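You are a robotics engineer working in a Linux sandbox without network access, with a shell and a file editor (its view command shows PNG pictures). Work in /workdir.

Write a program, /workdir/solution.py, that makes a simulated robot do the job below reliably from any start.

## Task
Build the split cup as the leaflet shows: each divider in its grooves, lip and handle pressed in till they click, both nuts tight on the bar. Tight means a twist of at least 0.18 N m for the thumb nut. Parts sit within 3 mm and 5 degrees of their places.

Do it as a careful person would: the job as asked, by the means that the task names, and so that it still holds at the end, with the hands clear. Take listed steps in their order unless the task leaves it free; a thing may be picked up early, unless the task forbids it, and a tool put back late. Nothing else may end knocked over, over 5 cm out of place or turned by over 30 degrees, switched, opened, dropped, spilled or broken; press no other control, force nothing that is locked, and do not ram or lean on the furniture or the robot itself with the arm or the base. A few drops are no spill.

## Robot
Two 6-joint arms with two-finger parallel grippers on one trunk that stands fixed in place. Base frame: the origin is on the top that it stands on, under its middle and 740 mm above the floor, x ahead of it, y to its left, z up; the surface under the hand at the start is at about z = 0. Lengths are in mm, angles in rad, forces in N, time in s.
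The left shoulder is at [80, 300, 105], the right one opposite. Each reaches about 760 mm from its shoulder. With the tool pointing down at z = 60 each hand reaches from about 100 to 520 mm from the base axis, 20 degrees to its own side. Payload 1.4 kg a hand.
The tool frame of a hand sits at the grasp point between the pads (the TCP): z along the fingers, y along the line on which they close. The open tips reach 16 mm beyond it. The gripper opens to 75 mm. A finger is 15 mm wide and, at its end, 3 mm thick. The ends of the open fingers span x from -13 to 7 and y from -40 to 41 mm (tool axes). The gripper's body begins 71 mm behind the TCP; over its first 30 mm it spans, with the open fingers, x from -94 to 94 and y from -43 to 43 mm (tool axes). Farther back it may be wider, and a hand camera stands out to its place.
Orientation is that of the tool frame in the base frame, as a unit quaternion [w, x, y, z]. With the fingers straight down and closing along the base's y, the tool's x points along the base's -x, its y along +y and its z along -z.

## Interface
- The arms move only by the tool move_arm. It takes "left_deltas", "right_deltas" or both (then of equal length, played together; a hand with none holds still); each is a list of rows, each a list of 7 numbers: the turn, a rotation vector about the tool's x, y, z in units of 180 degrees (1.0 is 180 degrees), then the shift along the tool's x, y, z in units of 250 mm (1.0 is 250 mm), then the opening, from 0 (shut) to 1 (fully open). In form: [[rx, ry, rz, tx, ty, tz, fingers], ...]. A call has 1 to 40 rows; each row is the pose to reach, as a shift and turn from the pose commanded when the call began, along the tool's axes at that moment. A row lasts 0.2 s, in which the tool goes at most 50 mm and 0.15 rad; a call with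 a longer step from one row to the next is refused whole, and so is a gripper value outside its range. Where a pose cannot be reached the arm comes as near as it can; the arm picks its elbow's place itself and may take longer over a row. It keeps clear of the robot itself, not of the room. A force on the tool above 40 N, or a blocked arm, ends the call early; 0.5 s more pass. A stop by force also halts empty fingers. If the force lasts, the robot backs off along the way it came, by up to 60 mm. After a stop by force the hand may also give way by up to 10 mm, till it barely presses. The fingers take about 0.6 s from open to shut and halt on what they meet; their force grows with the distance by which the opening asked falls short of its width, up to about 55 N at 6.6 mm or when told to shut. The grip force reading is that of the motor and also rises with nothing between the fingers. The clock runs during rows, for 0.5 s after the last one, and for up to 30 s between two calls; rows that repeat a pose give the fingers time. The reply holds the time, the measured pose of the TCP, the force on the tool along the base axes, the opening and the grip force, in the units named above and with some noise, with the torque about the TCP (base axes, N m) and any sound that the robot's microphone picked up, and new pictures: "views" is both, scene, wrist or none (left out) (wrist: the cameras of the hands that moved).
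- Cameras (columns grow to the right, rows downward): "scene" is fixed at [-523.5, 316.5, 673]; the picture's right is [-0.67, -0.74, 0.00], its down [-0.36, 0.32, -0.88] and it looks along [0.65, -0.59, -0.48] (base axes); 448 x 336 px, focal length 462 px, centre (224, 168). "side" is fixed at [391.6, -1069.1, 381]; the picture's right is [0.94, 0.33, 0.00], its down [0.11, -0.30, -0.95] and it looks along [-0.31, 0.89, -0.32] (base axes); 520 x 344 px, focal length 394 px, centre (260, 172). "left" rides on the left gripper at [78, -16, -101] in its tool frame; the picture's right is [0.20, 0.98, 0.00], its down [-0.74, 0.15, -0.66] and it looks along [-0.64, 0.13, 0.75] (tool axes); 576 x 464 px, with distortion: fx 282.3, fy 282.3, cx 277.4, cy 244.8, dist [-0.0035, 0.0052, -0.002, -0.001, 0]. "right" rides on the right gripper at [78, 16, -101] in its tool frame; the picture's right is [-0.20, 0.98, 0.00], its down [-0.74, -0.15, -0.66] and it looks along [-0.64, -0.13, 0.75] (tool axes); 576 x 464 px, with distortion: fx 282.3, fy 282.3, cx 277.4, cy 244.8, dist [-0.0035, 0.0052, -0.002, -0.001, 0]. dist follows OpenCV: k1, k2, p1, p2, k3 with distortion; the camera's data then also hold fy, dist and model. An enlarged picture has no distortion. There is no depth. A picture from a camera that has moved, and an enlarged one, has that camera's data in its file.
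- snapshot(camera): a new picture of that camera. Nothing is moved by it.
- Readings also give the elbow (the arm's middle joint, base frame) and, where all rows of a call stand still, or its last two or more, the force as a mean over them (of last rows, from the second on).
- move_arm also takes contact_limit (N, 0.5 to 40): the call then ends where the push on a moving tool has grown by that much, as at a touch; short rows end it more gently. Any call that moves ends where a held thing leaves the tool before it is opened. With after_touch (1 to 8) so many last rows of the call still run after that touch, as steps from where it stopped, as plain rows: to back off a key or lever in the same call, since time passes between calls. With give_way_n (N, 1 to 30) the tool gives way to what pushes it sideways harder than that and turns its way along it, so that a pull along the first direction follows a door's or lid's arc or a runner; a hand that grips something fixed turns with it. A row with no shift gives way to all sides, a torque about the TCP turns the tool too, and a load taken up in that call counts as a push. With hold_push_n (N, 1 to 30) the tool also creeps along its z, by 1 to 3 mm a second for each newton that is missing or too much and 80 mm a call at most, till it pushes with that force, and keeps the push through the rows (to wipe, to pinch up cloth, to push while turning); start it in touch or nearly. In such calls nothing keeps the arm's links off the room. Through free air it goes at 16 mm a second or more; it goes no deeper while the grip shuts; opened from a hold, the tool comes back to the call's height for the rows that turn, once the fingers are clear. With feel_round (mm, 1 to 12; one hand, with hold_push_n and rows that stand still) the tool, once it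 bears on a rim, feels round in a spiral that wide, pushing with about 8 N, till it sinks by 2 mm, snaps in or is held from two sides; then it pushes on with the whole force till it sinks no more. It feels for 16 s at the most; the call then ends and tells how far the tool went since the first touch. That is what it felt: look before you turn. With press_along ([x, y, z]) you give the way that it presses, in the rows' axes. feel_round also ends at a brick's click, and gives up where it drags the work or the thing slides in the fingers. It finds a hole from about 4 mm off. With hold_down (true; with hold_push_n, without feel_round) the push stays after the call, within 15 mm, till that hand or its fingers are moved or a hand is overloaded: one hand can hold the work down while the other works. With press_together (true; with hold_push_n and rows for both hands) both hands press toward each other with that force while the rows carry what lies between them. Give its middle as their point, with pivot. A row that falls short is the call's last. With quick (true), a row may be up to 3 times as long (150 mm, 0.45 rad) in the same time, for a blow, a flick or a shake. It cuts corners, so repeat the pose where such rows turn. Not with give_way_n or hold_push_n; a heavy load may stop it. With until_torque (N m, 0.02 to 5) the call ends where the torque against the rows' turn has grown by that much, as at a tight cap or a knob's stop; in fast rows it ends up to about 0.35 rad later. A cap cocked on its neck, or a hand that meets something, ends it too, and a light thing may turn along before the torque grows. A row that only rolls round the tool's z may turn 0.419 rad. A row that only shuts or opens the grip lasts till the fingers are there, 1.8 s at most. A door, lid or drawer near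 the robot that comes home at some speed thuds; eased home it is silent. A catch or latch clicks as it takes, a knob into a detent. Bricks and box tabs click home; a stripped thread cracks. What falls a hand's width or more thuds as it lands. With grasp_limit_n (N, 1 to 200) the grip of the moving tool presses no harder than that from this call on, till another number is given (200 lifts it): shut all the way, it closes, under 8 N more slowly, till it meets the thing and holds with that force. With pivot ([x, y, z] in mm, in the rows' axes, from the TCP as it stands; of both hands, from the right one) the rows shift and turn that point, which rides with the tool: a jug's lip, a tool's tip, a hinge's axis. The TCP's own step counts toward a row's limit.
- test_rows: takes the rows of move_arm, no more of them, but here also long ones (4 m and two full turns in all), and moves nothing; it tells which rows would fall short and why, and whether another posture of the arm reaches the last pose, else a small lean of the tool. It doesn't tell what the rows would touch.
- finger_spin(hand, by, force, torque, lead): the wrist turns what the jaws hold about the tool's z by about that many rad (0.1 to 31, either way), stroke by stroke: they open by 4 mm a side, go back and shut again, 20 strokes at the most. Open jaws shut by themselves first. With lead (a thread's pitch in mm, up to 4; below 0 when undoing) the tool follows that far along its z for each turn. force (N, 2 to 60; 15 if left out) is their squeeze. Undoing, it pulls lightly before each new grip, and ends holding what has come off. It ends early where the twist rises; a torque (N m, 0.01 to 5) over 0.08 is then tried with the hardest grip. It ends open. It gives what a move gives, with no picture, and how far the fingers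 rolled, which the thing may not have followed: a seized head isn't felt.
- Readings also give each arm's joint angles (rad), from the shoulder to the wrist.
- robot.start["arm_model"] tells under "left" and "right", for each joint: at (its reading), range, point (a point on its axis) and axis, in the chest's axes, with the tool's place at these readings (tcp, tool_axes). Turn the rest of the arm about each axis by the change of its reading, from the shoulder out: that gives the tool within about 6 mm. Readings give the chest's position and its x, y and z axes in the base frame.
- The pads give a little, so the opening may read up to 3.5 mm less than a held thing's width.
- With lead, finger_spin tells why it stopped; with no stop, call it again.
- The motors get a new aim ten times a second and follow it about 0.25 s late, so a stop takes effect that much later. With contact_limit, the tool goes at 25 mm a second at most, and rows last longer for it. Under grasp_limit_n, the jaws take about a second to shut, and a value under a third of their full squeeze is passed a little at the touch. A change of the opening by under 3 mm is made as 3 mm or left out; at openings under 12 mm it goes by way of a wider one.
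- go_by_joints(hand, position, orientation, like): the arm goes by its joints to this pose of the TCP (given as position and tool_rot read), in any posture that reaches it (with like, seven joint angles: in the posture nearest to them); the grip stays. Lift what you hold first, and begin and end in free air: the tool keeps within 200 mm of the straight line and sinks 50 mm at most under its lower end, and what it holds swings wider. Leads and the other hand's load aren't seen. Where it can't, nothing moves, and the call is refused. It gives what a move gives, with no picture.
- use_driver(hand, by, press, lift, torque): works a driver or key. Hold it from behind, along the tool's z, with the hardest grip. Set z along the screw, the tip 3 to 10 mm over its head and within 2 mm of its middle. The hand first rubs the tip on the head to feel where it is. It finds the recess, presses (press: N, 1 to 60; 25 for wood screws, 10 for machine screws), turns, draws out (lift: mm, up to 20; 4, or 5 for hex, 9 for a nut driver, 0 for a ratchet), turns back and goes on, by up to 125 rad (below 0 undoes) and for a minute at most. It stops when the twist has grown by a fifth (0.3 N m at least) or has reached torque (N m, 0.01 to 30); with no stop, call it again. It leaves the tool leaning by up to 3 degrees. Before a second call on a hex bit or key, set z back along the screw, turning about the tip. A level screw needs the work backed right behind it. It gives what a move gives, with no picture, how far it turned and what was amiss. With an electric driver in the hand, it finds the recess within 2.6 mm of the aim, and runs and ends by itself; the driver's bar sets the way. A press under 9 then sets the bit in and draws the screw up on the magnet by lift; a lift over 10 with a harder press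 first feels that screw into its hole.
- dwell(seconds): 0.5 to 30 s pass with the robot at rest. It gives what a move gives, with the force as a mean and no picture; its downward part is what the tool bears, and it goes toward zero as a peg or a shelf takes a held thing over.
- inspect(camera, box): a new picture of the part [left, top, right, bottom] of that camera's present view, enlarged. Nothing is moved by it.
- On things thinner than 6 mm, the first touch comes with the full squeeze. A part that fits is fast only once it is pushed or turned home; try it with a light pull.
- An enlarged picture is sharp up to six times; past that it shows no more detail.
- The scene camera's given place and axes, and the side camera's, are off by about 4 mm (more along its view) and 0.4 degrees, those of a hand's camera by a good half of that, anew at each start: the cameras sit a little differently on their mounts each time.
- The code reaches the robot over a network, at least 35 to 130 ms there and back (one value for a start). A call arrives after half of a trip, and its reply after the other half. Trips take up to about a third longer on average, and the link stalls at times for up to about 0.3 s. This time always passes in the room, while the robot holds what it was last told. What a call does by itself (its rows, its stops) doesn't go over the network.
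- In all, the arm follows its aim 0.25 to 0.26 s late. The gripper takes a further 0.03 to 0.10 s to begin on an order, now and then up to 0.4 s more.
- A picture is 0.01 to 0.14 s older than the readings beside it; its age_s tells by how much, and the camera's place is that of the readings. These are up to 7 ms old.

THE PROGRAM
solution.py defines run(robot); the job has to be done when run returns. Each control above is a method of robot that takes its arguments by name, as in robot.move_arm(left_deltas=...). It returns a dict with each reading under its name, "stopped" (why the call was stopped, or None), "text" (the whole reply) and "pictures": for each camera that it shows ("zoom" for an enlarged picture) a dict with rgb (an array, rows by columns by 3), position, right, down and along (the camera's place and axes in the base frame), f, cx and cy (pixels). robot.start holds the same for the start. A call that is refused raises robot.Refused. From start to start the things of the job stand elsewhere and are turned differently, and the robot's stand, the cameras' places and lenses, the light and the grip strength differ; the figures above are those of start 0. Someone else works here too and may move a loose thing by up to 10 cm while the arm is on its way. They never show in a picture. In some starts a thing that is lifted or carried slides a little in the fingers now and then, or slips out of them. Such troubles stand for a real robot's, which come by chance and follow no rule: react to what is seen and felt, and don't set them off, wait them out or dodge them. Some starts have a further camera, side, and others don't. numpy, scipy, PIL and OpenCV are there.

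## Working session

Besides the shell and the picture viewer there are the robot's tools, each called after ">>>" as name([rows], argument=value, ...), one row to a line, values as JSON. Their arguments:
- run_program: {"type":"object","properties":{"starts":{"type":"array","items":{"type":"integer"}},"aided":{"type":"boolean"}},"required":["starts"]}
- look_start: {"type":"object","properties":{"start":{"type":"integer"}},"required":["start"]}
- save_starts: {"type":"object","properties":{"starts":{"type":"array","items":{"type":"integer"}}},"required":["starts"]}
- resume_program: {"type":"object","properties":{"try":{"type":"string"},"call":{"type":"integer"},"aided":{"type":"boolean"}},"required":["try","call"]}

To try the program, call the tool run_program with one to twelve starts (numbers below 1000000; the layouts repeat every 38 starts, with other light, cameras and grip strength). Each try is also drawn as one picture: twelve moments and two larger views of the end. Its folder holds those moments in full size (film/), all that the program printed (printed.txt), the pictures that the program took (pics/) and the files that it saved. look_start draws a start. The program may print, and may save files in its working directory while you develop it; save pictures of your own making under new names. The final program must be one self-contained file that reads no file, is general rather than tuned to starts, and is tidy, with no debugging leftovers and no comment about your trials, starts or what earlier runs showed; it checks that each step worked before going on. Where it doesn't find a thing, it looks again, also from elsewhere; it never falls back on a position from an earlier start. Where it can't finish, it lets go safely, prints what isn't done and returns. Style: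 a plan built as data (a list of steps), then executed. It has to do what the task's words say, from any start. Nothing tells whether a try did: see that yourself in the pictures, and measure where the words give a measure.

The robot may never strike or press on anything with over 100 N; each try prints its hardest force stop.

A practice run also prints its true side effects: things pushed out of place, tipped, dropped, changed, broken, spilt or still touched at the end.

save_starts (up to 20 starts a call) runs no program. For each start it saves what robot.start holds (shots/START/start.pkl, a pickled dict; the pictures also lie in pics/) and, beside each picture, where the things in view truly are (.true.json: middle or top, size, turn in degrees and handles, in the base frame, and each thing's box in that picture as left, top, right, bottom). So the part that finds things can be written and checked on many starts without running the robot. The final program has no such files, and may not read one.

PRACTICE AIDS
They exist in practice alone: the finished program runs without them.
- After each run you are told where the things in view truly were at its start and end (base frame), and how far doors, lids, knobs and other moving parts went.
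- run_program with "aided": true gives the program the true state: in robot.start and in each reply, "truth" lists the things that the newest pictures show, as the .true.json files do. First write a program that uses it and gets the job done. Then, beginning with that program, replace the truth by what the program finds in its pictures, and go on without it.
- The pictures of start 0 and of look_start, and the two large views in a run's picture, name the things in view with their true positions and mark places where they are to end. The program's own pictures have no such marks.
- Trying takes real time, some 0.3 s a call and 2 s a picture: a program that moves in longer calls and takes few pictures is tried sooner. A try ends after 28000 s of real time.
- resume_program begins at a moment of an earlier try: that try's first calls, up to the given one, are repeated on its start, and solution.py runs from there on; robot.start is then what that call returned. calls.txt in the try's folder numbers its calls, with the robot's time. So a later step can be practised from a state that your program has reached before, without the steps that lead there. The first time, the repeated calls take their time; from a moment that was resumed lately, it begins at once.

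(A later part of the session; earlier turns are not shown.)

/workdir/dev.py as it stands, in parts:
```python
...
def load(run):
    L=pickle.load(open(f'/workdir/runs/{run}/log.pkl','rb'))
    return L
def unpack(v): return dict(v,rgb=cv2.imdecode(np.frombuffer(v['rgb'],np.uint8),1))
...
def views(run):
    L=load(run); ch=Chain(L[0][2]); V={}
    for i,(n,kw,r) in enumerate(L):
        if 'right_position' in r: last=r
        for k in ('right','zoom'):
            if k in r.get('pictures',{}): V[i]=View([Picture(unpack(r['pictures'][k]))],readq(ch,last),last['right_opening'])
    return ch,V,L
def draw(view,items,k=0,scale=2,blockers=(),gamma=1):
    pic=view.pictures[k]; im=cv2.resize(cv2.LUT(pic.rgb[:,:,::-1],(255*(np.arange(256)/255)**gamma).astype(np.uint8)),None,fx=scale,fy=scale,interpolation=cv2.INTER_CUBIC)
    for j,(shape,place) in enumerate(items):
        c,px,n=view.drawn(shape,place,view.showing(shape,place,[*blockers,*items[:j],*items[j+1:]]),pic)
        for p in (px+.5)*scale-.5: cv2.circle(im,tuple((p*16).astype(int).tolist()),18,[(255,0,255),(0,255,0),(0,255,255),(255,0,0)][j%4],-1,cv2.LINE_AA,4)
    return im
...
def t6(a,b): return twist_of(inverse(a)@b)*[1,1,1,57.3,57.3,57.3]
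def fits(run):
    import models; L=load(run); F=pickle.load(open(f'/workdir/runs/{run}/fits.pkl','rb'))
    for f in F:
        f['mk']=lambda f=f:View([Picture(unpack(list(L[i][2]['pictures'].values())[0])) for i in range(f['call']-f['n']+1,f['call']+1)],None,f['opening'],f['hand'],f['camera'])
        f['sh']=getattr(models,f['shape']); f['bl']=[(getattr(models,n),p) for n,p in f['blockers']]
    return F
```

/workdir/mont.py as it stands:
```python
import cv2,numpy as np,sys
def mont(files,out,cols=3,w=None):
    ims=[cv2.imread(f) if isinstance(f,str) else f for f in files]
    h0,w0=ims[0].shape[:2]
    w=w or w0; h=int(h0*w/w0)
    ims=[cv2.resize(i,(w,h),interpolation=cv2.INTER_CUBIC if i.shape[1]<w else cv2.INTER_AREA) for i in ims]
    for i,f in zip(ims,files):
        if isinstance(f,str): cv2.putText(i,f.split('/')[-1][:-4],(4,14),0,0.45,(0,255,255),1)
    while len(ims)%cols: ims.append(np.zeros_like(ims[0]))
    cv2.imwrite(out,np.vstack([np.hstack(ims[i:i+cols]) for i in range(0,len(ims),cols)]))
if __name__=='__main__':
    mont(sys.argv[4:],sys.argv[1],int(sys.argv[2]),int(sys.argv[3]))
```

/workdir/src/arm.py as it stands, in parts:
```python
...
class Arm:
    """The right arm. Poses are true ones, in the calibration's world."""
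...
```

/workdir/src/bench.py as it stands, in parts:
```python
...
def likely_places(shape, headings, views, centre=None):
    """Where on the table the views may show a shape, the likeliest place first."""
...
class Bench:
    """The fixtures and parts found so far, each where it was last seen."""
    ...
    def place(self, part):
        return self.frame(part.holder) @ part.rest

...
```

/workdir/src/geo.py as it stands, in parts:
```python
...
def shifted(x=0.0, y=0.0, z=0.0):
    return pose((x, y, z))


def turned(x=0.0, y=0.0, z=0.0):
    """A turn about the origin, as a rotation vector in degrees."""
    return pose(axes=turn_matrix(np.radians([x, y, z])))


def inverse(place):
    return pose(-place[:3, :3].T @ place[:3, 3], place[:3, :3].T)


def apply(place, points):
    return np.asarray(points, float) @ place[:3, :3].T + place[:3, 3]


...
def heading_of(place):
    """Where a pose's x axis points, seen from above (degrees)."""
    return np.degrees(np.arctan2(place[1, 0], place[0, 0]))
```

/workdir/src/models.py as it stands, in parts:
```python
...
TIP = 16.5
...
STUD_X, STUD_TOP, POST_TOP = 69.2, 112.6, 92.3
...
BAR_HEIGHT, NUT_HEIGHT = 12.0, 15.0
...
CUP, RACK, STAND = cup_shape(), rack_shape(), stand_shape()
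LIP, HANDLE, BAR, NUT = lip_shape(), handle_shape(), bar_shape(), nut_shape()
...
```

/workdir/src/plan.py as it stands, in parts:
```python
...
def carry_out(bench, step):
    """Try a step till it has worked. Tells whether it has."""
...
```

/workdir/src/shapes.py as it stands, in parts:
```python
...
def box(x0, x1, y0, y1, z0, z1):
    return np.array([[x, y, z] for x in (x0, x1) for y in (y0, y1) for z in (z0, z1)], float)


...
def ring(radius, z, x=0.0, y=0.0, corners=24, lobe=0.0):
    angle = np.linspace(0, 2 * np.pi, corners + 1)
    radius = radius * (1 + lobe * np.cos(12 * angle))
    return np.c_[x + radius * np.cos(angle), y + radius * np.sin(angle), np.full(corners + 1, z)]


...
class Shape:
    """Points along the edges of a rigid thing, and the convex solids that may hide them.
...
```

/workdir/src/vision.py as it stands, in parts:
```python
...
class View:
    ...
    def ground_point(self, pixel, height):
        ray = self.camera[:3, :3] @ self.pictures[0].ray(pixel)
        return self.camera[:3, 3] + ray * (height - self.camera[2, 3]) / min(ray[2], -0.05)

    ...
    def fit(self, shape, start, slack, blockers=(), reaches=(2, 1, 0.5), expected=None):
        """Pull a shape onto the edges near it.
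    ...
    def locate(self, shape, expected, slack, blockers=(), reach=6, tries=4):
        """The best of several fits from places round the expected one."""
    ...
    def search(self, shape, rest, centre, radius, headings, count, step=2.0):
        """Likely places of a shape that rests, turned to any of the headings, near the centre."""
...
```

View /workdir/pics/a.png

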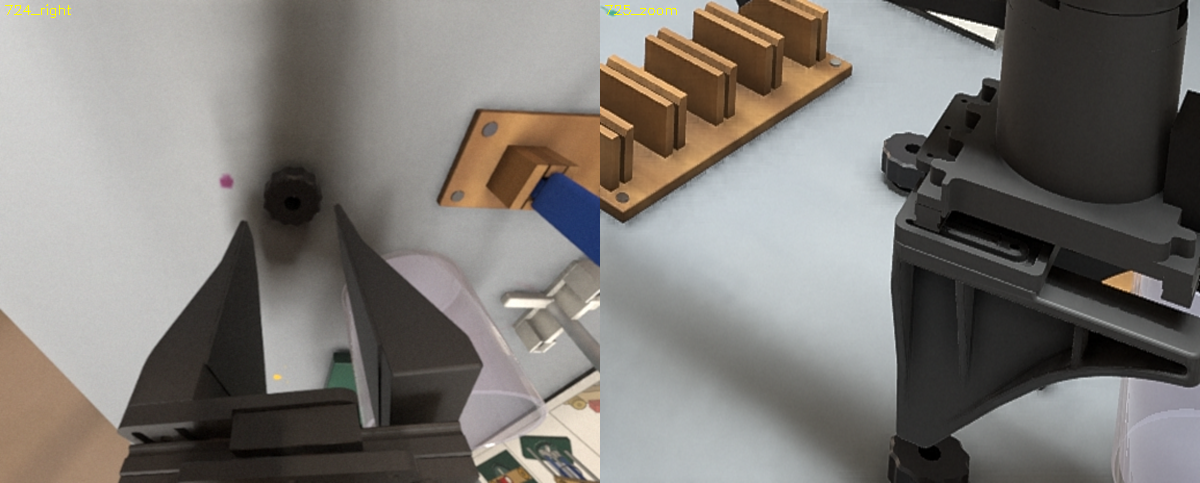

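```bash
cd /workdir && for s in 23 29; do awk '/STEP lay the bar/{p=1} /STEP find the first/{p=0} p' runs/025_start$s/debug.txt | grep -v "holds\|^ " | sed 's/slid .*//' | cut -c1-130; done
```

```text
[462] STEP lay the bar over the studs 0
[476]   resting bar 0.94 [ 0.93 -0.97 -0.37 -1.39 -0.86  0.17]
[477]   settle 0 0.69
[487]   settle 8 0.93
[488]   grip 21.4 [ 0.3   0.15  0.08  0.11 -0.11 -0.08]
[489]   held bar 0.91 [ 0.25 -0.63  0.25 -0.3   0.1   0.2 ] 
[489]   way out 7.63 [0. 0. 7.]
[492]   ROOM bar 1.66
[498]   held bar 0.87 [-0.09 -0.34  0.42 -0.26  0.3   0.19] 
[498]   fixture cup 0.89 [ 0.72  0.09  0.25  0.   -0.08 -0.17]
[498]   ROOM bar 1.45
[507]   settle 8 0.35
[509]   held bar 0.89 [-0.08 -0.42  0.49 -0.2   0.15  0.19] 
[509]   fixture cup 0.9 [-0.37  0.39 -0.52 -0.09 -0.05  0.17]
[509]   lined up 0.73 [ 0.44  0.04 27.79] [ 0.03  0.04 -0.24]
[509]   ROOM bar 1.41
[518]   settle 8 1.0
[520]   held bar 0.89 [-0.1  -0.29  0.53 -0.17  0.17  0.16] 
[520]   fixture cup 0.92 [-0.61 -0.8   0.38  0.02  0.19 -0.09]
[520]   lined up 0.55 [-0.34 -0.17 24.1 ] [0.03 0.04 0.16]
[521]   entered [-1.09  2.83 18.9 ] [1.38 0.24 0.05] [2.9 1.2 7.1]
[521]   ROOM bar 1.42
[527]   settle 5 0.33
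[529]   held bar 0.87 [-0.18 -0.55  0.83 -0.36  0.17  0.17] 
[529]   fixture cup 0.9 [ 0.56  0.53 -0.06 -0.03 -0.14  0.03]
[529]   lined up 1.08 [ 0.72 -0.67 27.59] [-0.42 -0.05 -0.1 ]
[529]   ROOM bar 1.34
[537]   settle 7 0.43
[539]   held bar 0.86 [-0.15 -0.44  0.79 -0.4   0.11  0.15] 
[539]   fixture cup 0.9 [-0.1   0.56 -0.2   0.09  0.02  0.15]
[539]   lined up 0.76 [ 0.43  0.44 24.62] [ 0.13 -0.09 -0.16]
[540]   entered [-0.89  3.19 19.06] [ 1.25  0.22 -0.04] [3.6 0.6 6.4]
[540]   ROOM bar 1.39
[548]   settle 7 0.38
[550]   held bar 0.87 [-0.21 -0.46  1.08 -0.72  0.22  0.11] 
[550]   fixture cup 0.93 [-0.13 -0.56  0.22 -0.11 -0.08 -0.15]
[550]   lined up 0.5 [-0.27  1.12 26.92] [-0.39  0.23  0.18]
[550]   ROOM bar 1.39
[558]   settle 7 0.43
[560]   held bar 0.85 [-0.2  -0.42  1.08 -0.7   0.16  0.12] 
[560]   fixture cup 0.92 [-0.03 -0.19 -0.17  0.    0.11 -0.01]
[560]   lined up 0.59 [-0.33  0.61 24.44] [-0.03  0.06  0.09]
[561]   entered [-1.41  2.71 18.94] [1.32 0.26 0.21] [2.9 1.  6.6]
[561]   ROOM bar 1.38
[564]   settle 2 0.38
[566]   held bar 0.79 [ 0.34  0.09 -0.21 -0.24 -0.1   0.1 ] 
[566]   SLID
[566]   fixture cup 0.9 [-0.43  0.38  0.22 -0.02  0.07  0.1 ]
[566]   lined up 0.73 [ 0.28 -0.37 27.87] [-0.58 -0.18 -0.07]
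[566]   ROOM bar 1.42
[571]   settle 4 0.42
[573]   held bar 0.86 [-0.09 -0.16  0.19  0.02  0.15 -0.02] 
[573]   fixture cup 0.92 [ 0.65 -0.41 -0.16  0.05 -0.06 -0.06]
[573]   lined up 1.17 [-0.4  -2.09 23.98] [-0.05  0.14 -0.02]
[573]   ROOM bar 1.33
[581]   settle 8 0.7
[583]   held bar 0.86 [-0.07 -0.13  0.19 -0.01  0.12 -0.03] 
[583]   fixture cup 0.91 [ 0.58  0.06  0.16  0.05 -0.15 -0.08]
[583]   lined up 0.65 [ 0.45 -0.92 23.78] [-0.01  0.06  0.16]
[584]   entered [-0.09  0.67 10.5 ] [0.32 0.05 0.27] [0.2 0.3 0.1]
[585]   down [-0.58  0.51  0.07] [0.44 0.04 0.16] [4.9 2.  3.4]
[586]   pressed 5 [-0.03  1.2  -0.29] [ 0.32 -0.18  0.16] [-4.  -0.5  3.2]
[592]   fixture cup 0.91 [-0.01  0.43 -0.41 -0.2   0.05  0.16]
[592]   resting bar 0.93 [ 0.22 -0.32  0.24 -1.09 -0.87  0.11]
[592]   SEATED bar [0.32 0.22 0.24] [ 0.87 -1.09  0.11]
[531] STEP lay the bar over the studs 0
[545]   resting bar 0.97 [ 1.16 -0.28 -0.06 -1.46 -0.82  0.09]
[549]   settle 3 0.59
[557]   settle 6 0.23
[558]   grip 21.2 [-0.42 -0.2   0.08 -0.12  0.12  0.03]
[559]   held bar 0.9 [ 0.18 -0.43  0.12 -0.16  0.07  0.12] 
[559]   way out 17.3 [0. 0. 7.]
[562]   ROOM bar 1.65
[568]   held bar 0.86 [-0.06 -0.25  0.42 -0.35  0.18  0.17] 
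[568]   fixture cup 0.87 [ 1.24  0.13  0.32  0.1  -0.05 -0.06]
[568]   ROOM bar 1.53
[574]   settle 5 0.23
[576]   held bar 0.85 [-0.06 -0.48  0.51 -0.24  0.1   0.2 ] 
[576]   fixture cup 0.88 [-1.14  0.51  0.19 -0.31  0.15  0.34]
[576]   lined up 1.49 [ 0.86  0.62 26.96] [ 0.37 -0.18 -0.41]
[576]   ROOM bar 1.44
[580]   settle 3 0.41
[582]   held bar 0.86 [-0.09 -0.45  0.54 -0.24  0.18  0.14] 
[582]   fixture cup 0.91 [-0.18 -0.11  0.06  0.14  0.08 -0.12]
[582]   lined up 0.69 [-0.35  0.51 23.45] [ 0.11 -0.14  0.1 ]
[583]   entered [-0.58  2.6  18.86] [1.12 0.33 0.1 ] [4.7 1.8 7.1]
[583]   ROOM bar 1.48
[587]   settle 3 0.43
[589]   held bar 0.85 [-0.09 -0.52  0.81 -0.45  0.19  0.2 ] 
[589]   fixture cup 0.92 [ 0.15 -0.25  0.01 -0.03 -0.14 -0.15]
[589]   lined up 0.77 [-0.52  0.21 27.25] [-0.35 -0.09  0.19]
[589]   ROOM bar 1.42
[593]   settle 3 0.35
[595]   held bar 0.86 [-0.08 -0.52  0.84 -0.46  0.14  0.18] 
[595]   fixture cup 0.9 [ 0.94 -0.41 -0.29  0.13  0.01  0.05]
[595]   lined up 1.31 [-0.39 -1.2  24.53] [-0.02 -0.03 -0.11]
[595]   ROOM bar 1.45
[599]   settle 4 0.38
[601]   held bar 0.85 [-0.1  -0.38  0.85 -0.36  0.19  0.21] 
[601]   fixture cup 0.91 [ 0.03 -0.08 -0.1  -0.02 -0.01 -0.04]
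[601]   lined up 0.29 [ 0.02 -0.16 24.12] [0.17 0.16 0.19]
[602]   entered [-1.08  3.5  19.47] [1.07 0.51 0.19] [6.5 2.  8.9]
[602]   ROOM bar 1.39
[607]   settle 4 0.39
[609]   held bar 0.86 [-0.08 -0.59  1.   -0.55  0.07  0.19] 
[609]   fixture cup 0.88 [-0.88  0.21  0.39 -0.11  0.05  0.18]
[609]   lined up 0.88 [ 0.55  1.31 27.28] [-0.19 -0.07 -0.23]
[609]   ROOM bar 1.43
[616]   settle 6 0.35
[618]   held bar 0.85 [-0.13 -0.41  1.03 -0.45  0.19  0.18] 
[618]   fixture cup 0.91 [ 0.43 -0.31 -0.37  0.03  0.05 -0.25]
[618]   lined up 0.68 [-0.19  0.52 24.72] [0.07 0.13 0.24]
[619]   entered [-1.05  3.49 19.52] [0.86 0.24 0.01] [4.6 2.5 9. ]
[619]   ROOM bar 1.4
[625]   settle 5 0.37
[627]   held bar 0.85 [-0.14 -0.58  1.01 -0.53  0.17  0.19] 
[627]   fixture cup 0.9 [-0.28 -0.26  0.33 -0.03  0.04  0.11]
[627]   lined up 0.33 [-0.07 -1.04 27.65] [-0.19  0.03 -0.21]
[627]   ROOM bar 1.38
[636]   settle 8 1.66
[638]   held bar 0.87 [-0.1  -0.6   0.95 -0.47  0.04  0.14] 
[638]   fixture cup 0.89 [ 1.17  0.73 -0.06  0.12 -0.28  0.03]
[638]   lined up 1.24 [ 1.02 -0.41 25.05] [ 0.14 -0.23 -0.06]
[638]   ROOM bar 1.48
[646]   settle 8 0.32
[648]   held bar 0.85 [-0.13 -0.46  1.03 -0.36  0.16  0.18] 
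[648]   fixture cup 0.9 [-0.62  0.35 -0.12 -0.16 -0.01  0.03]
[648]   lined up 0.99 [ 0.31 -0.09 24.09] [0.36 0.04 0.07]
[648]   ROOM bar 1.4
[656]   settle 8 1.14
[658]   held bar 0.87 [-0.15 -0.45  1.07 -0.6   0.18  0.13] 
[658]   fixture cup 0.89 [-0.95  0.02  0.48 -0.01  0.16  0.01]
[658]   lined up 0.47 [-0.09 -1.31 22.99] [-0.39 -0.05 -0.22]
[659]   entered [-1.29  0.82  9.19] [ 0.4  -0.18  0.02] [5.3 0.8 0.7]
[660]   down [-0.04  1.96 -0.43] [ 0.51 -0.17  0.02] [1.5 0.3 1.6]
[661]   pressed 5 [ 0.17  2.47 -1.12] [ 0.51 -0.28 -0.1 ] [-1.7 -0.9  4.4]
[667]   fixture cup 0.91 [ 1.4  -0.66 -1.04  0.05 -0.08 -0.24]
[667]   resting bar 0.91 [ 0.17  0.58  0.64 -0.92 -0.61  0.21]
[667]   SEATED bar [-0.58  0.16  0.64] [ 0.63 -0.91  0.21]
```

```bash
cd /workdir && cat > t_bar.py <<'E'
from dev import *
from models import *
F=fits('025_start23')
h=[f for f in F if f['call']==520 and 'held' in f['fn']][0]; c=[f for f in F if f['call']==520 and 'fix' in f['fn']][0]
v=h['mk']()
im=draw(v,[(BAR,h['after']),(CUP,c['after'])],0,2.4,[],.8)
cv2.imwrite('pics/a.png',im)
E
python t_bar.py
```

```text
(no output)
```

View /workdir/pics/a.png

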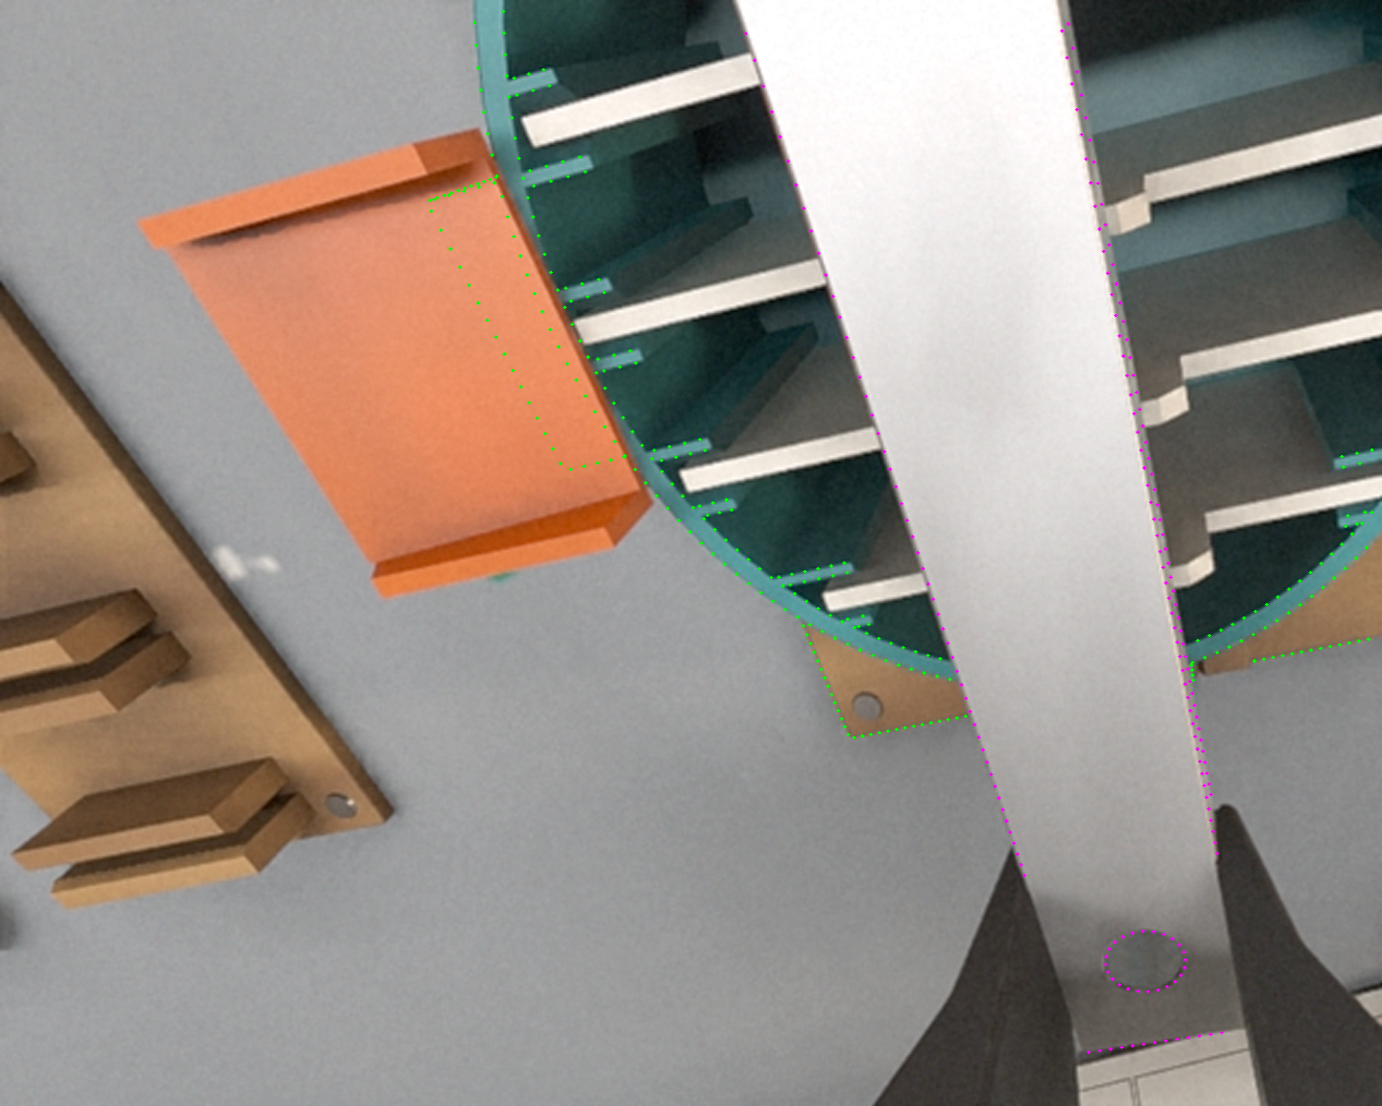

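```bash
cd /workdir && cat > t_bar.py <<'E'
from dev import *
from models import *
def bar(w=10.85,l=82.8,r=4.85,near=True,sides=True):
    holes=[ring(r,BAR_HEIGHT,y=s*STUD_X) for s in ((1,-1) if near else (1,))]
    return Shape([box(-w,w,-l if near else -140,l,0,BAR_HEIGHT)] if sides else [],wires=holes,spacing=1.5)
W=(10.75,10.85,10.95,11.05)
S=[bar(w) for w in W]; N=[bar(w,near=False) for w in W]
for d in sorted(glob.glob('runs/02[45]_start*')):
    run=d.split('/')[1]; F=[f for f in fits(run) if f['shape']=='BAR' and 'held' in f['fn']]
    if len(F)<3: continue
    f=F[2]; v=f['mk'](); y=apply(inverse(f['after'])@f['hand'],(0,0,TIP))[1]
    sl=(1,3,3,2,.3,.5); o=[]
    for s,n in zip(S,N):
        a=v.fit(s,f['after'],sl,f['bl'],(1,.5,.3,.3)); b=v.fit(n,f['after'],sl,f['bl'],(1,.5,.3,.3))
        o.append(np.r_[a.quality,t6(f['after'],a.place)[1:4],t6(f['after'],b.place)[1]])
    print(run[2:],round(y),*o,open(d+'/debug.txt').read().count('entered'))
E
python t_bar.py
```

```text
4_start10 7 [ 0.89 -0.23  0.77 -0.48 -1.67] [ 0.9  -0.04  0.12 -0.07 -0.8 ] [ 0.89  0.15 -0.52  0.35 -0.02] [ 0.89  0.32 -1.17  0.77  0.85] 10
4_start12 -9 [ 0.89 -0.19  0.75 -0.49 -1.  ] [ 0.88 -0.03  0.12 -0.06 -0.21] [ 0.87  0.1  -0.51  0.36  0.51] [ 0.86  0.19 -1.09  0.73  1.51] 10
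4_start13 -38 [ 0.92 -0.19  0.31 -0.14 -0.67] [ 0.92 -0.03  0.05 -0.02  0.05] [ 0.91  0.16 -0.27  0.11  0.72] [ 0.9   0.41 -0.68  0.31  1.25] 10
4_start15 33 [ 0.89 -0.54  0.86 -0.32 -0.59] [ 0.89  0.09  0.06 -0.11  0.17] [ 0.89  0.62 -0.81  0.22  0.68] [ 0.9   1.39 -1.68  0.37  1.39] 10
4_start16 6 [ 0.91 -0.19  0.73 -0.47 -0.97] [ 0.92 -0.02  0.1  -0.04 -0.04] [ 0.91  0.15 -0.53  0.39  0.77] [ 0.9   0.3  -1.15  0.79  1.6 ] 10
4_start17 20 [ 0.95 -2.58  1.27  0.51 -2.6 ] [ 0.95 -1.72  0.45  0.65 -1.74] [ 0.96 -0.91 -0.37  0.82 -0.89] [ 0.95 -0.03 -1.19  0.95  0.  ] 10
4_start9 59 [ 0.9  -0.93  1.29 -0.24 -0.88] [ 0.9  -0.35  0.37  0.   -0.3 ] [ 0.9   0.31 -0.66  0.27  0.34] [ 0.9   1.03 -1.62  0.43  1.12] 10
5_start18 -9 [ 0.89 -0.06  0.58 -0.43 -1.42] [ 0.9  -0.01  0.22 -0.17 -0.81] [ 0.89  0.02 -0.41  0.29  0.02] [ 0.9   0.06 -0.95  0.64  0.36] 10
5_start19 -25 [ 0.89 -0.2   0.47 -0.25 -0.55] [ 0.88 -0.07 -0.07  0.12 -0.18] [ 0.88  0.29 -0.71  0.43  0.03] [ 0.86  0.66 -1.45  0.84  0.36] 10
5_start20 18 [ 0.9  -1.72  1.06  0.31 -1.76] [ 0.9  -1.07  0.22  0.55 -0.99] [ 0.89 -0.43 -0.62  0.8  -0.37] [ 0.89  0.37 -1.55  1.01  0.38] 10
5_start22 58 [ 0.93 -0.22  1.06 -0.67 -0.34] [ 0.92  0.54  0.08 -0.51  0.47] [ 0.92  1.53 -0.81 -0.59  1.52] [ 0.91  2.36 -1.77 -0.5   2.38] 10
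5_start23 59 [ 0.9  -0.97  1.37 -0.31 -0.96] [ 0.89 -0.36  0.39 -0.02 -0.38] [ 0.89  0.1  -0.49  0.31  0.15] [ 0.89  0.63 -1.44  0.64  0.62] 13
5_start24 20 [ 0.92 -0.49  0.83 -0.36 -0.49] [ 0.93  0.31  0.02 -0.2   0.28] [ 0.92  1.01 -0.78  0.01  1.04] [ 0.91  1.83 -1.63  0.19  1.84] 10
5_start25 46 [ 0.9  -1.18  1.07 -0.   -1.29] [ 0.89 -0.07  0.11 -0.04 -0.18] [ 0.89  0.79 -0.8   0.05  0.87] [ 0.89  1.69 -1.74  0.13  1.74] 10
5_start26 -9 [ 0.88 -0.2   0.82 -0.54 -1.33] [ 0.87 -0.08  0.27 -0.16 -0.45] [ 0.88  0.03 -0.36  0.27  0.29] [ 0.87  0.18 -1.06  0.72  0.75] 10
5_start27 6 [ 0.86 -0.22  0.72 -0.48 -1.27] [ 0.87 -0.01  0.1  -0.08 -0.58] [ 0.86  0.19 -0.54  0.34  0.13] [ 0.87  0.37 -1.19  0.74  0.88] 10
5_start28 6 [ 0.94 -0.23  0.92 -0.56 -1.54] [ 0.95 -0.07  0.28 -0.16 -0.64] [ 0.96  0.09 -0.36  0.26  0.21] [ 0.95  0.26 -0.99  0.68  1.01] 10
5_start29 58 [ 0.86 -1.11  1.28 -0.1  -1.14] [ 0.88 -0.46  0.36  0.11 -0.49] [ 0.86  0.15 -0.56  0.33  0.15] [ 0.86  0.71 -1.48  0.62  0.74] 13
```

```bash
cd /workdir && cat > rp.py <<'E'
# replay a recorded try with the present sources up to a call; gives the bench
from dev import *
import builtins; builtins.dbg=lambda *a:0; builtins.g6=g6; builtins.t6=t6; builtins.truth=lambda *a:0
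import plan
class Stop(BaseException): pass
class Rob:
    class Refused(Exception): pass
    def __init__(s,L,stop): s.L=L; s.i=0; s.stop=stop; s.start=s.full(L[0][2])
    def full(s,r): return dict(r,pictures={k:unpack(v) for k,v in r.get('pictures',{}).items()})
    def __getattr__(s,name):
        def call(**kw):
            s.i+=1
            if s.i>s.stop: raise Stop
            if s.L[s.i][0]!=name: print('deviates at',s.i); raise Stop
            return s.full(s.L[s.i][2])
        return call
def replay(run,stop):
    if isinstance(stop,str): stop=int([l for l in open(f'/workdir/runs/{run}/debug.txt') if stop in l][0].split(']')[0][1:])
    r=Rob(load(run),stop); b=plan.Bench(plan.Arm(r))
    def tp(b): r.i+=2
    builtins.trouble_pictures=tp
    try:
        for s in plan.PLAN: plan.carry_out(b,s)
    except Stop: pass
    return b
E
cat > t_f.py <<'E'
from rp import *
from plan import *
b=replay('025_start97','STEP slide in the wide')
for p in likely_places(BAR,range(0,180,2),b.views)[:10]: print(p[:3,3],heading_of(p))
T=shifted(156,-161)@turned(z=-36)
ims=[draw(v,[(BAR,T)],0,.8) for v in b.views[3:6]]
cv2.imwrite('pics/a.png',np.hstack(ims))
for v in b.views[3:6]:
    for g in v.search(BAR,np.eye(4),v.ground_point(v.pictures[0].centre,0),330,range(0,180,2),3):
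        m=v.locate(BAR,g.place,(3,3,1.5,.7,.7,2),reach=0,tries=1); print(g.place[:2,3],round(g.quality,2),round(m.quality,2),m.length)
E
python t_f.py
```

```text
[ 772.44 -562.81    0.67] 62.86932185391498
[ 756.32 -554.52    0.53] 62.848691326701434
[ 439.53 -436.53    0.02] 48.04319520386985
[ 649.05 -552.95   -0.05] 64.63157774405325
[ 632.38 -545.12   -0.31] 64.08932267416274
[277.45 248.7   -0.16] 160.92557606689644
[283.43 266.14  -0.37] 160.9483615102658
[ 318.94 -719.48    0.61] 44.71633623887077
[290.62 245.42  -0.25] 158.35549499521898
[ 87.44 340.25  -0.05] 1.2475960297291888
[ 772.03 -561.52] 0.48 0.58 450
[ 756.03 -553.52] 0.46 0.57 450
[ 440.03 -435.52] 0.45 0.49 450
[278.01 249.66] 0.4 0.33 450
[284.01 267.66] 0.4 0.33 450
[292.01 245.66] 0.39 0.33 450
[ 89.6  340.07] 0.38 0.34 450
[543.6  -79.93] 0.38 0.17 450
[ 535.6  -103.93] 0.38 0.26 450
```

View /workdir/pics/a.png

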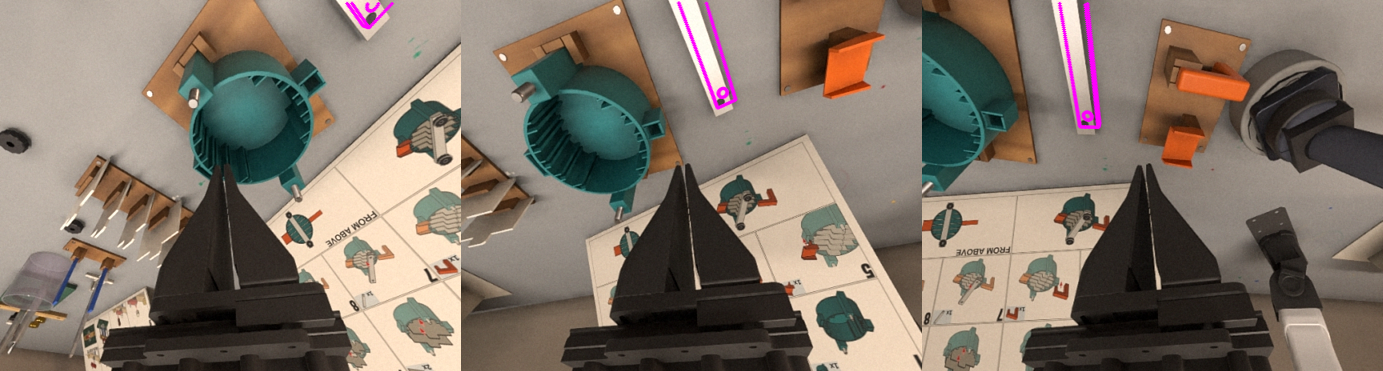

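```bash
cd /workdir && cat > t_bare.py <<'E'
from dev import *
ims=[]
for run in ('025_start29','025_start19','024_start13','025_start27','024_start10','025_start22'):
    L=load(run); P=[e[2]['pictures']['right'] for e in L if e[0]=='snapshot'][:2]
    rgb=unpack(P[0])['rgb']; b=cv2.blur(rgb.astype(np.float32),(7,7))
    table=np.median(rgb[:232:4,::4],axis=(0,1)); s=b/table; m=s.mean(-1)
    old=(np.ptp(s,axis=-1)<.2*m)&(m>.45); tint=np.abs(s[...,1]-(s[...,0]+s[...,2])/2)/m
    o=rgb[...,::-1].copy(); o[~old]//=3; o[old&(tint>.02)]=(0,255,255); o[old&(tint>.035)]=(0,0,255)
    ims.append(cv2.resize(o,(440,354)))
cv2.imwrite('pics/a.png',np.vstack([np.hstack(ims[:3]),np.hstack(ims[3:])]))
E
python t_bare.py
```

```text
(no output)
```

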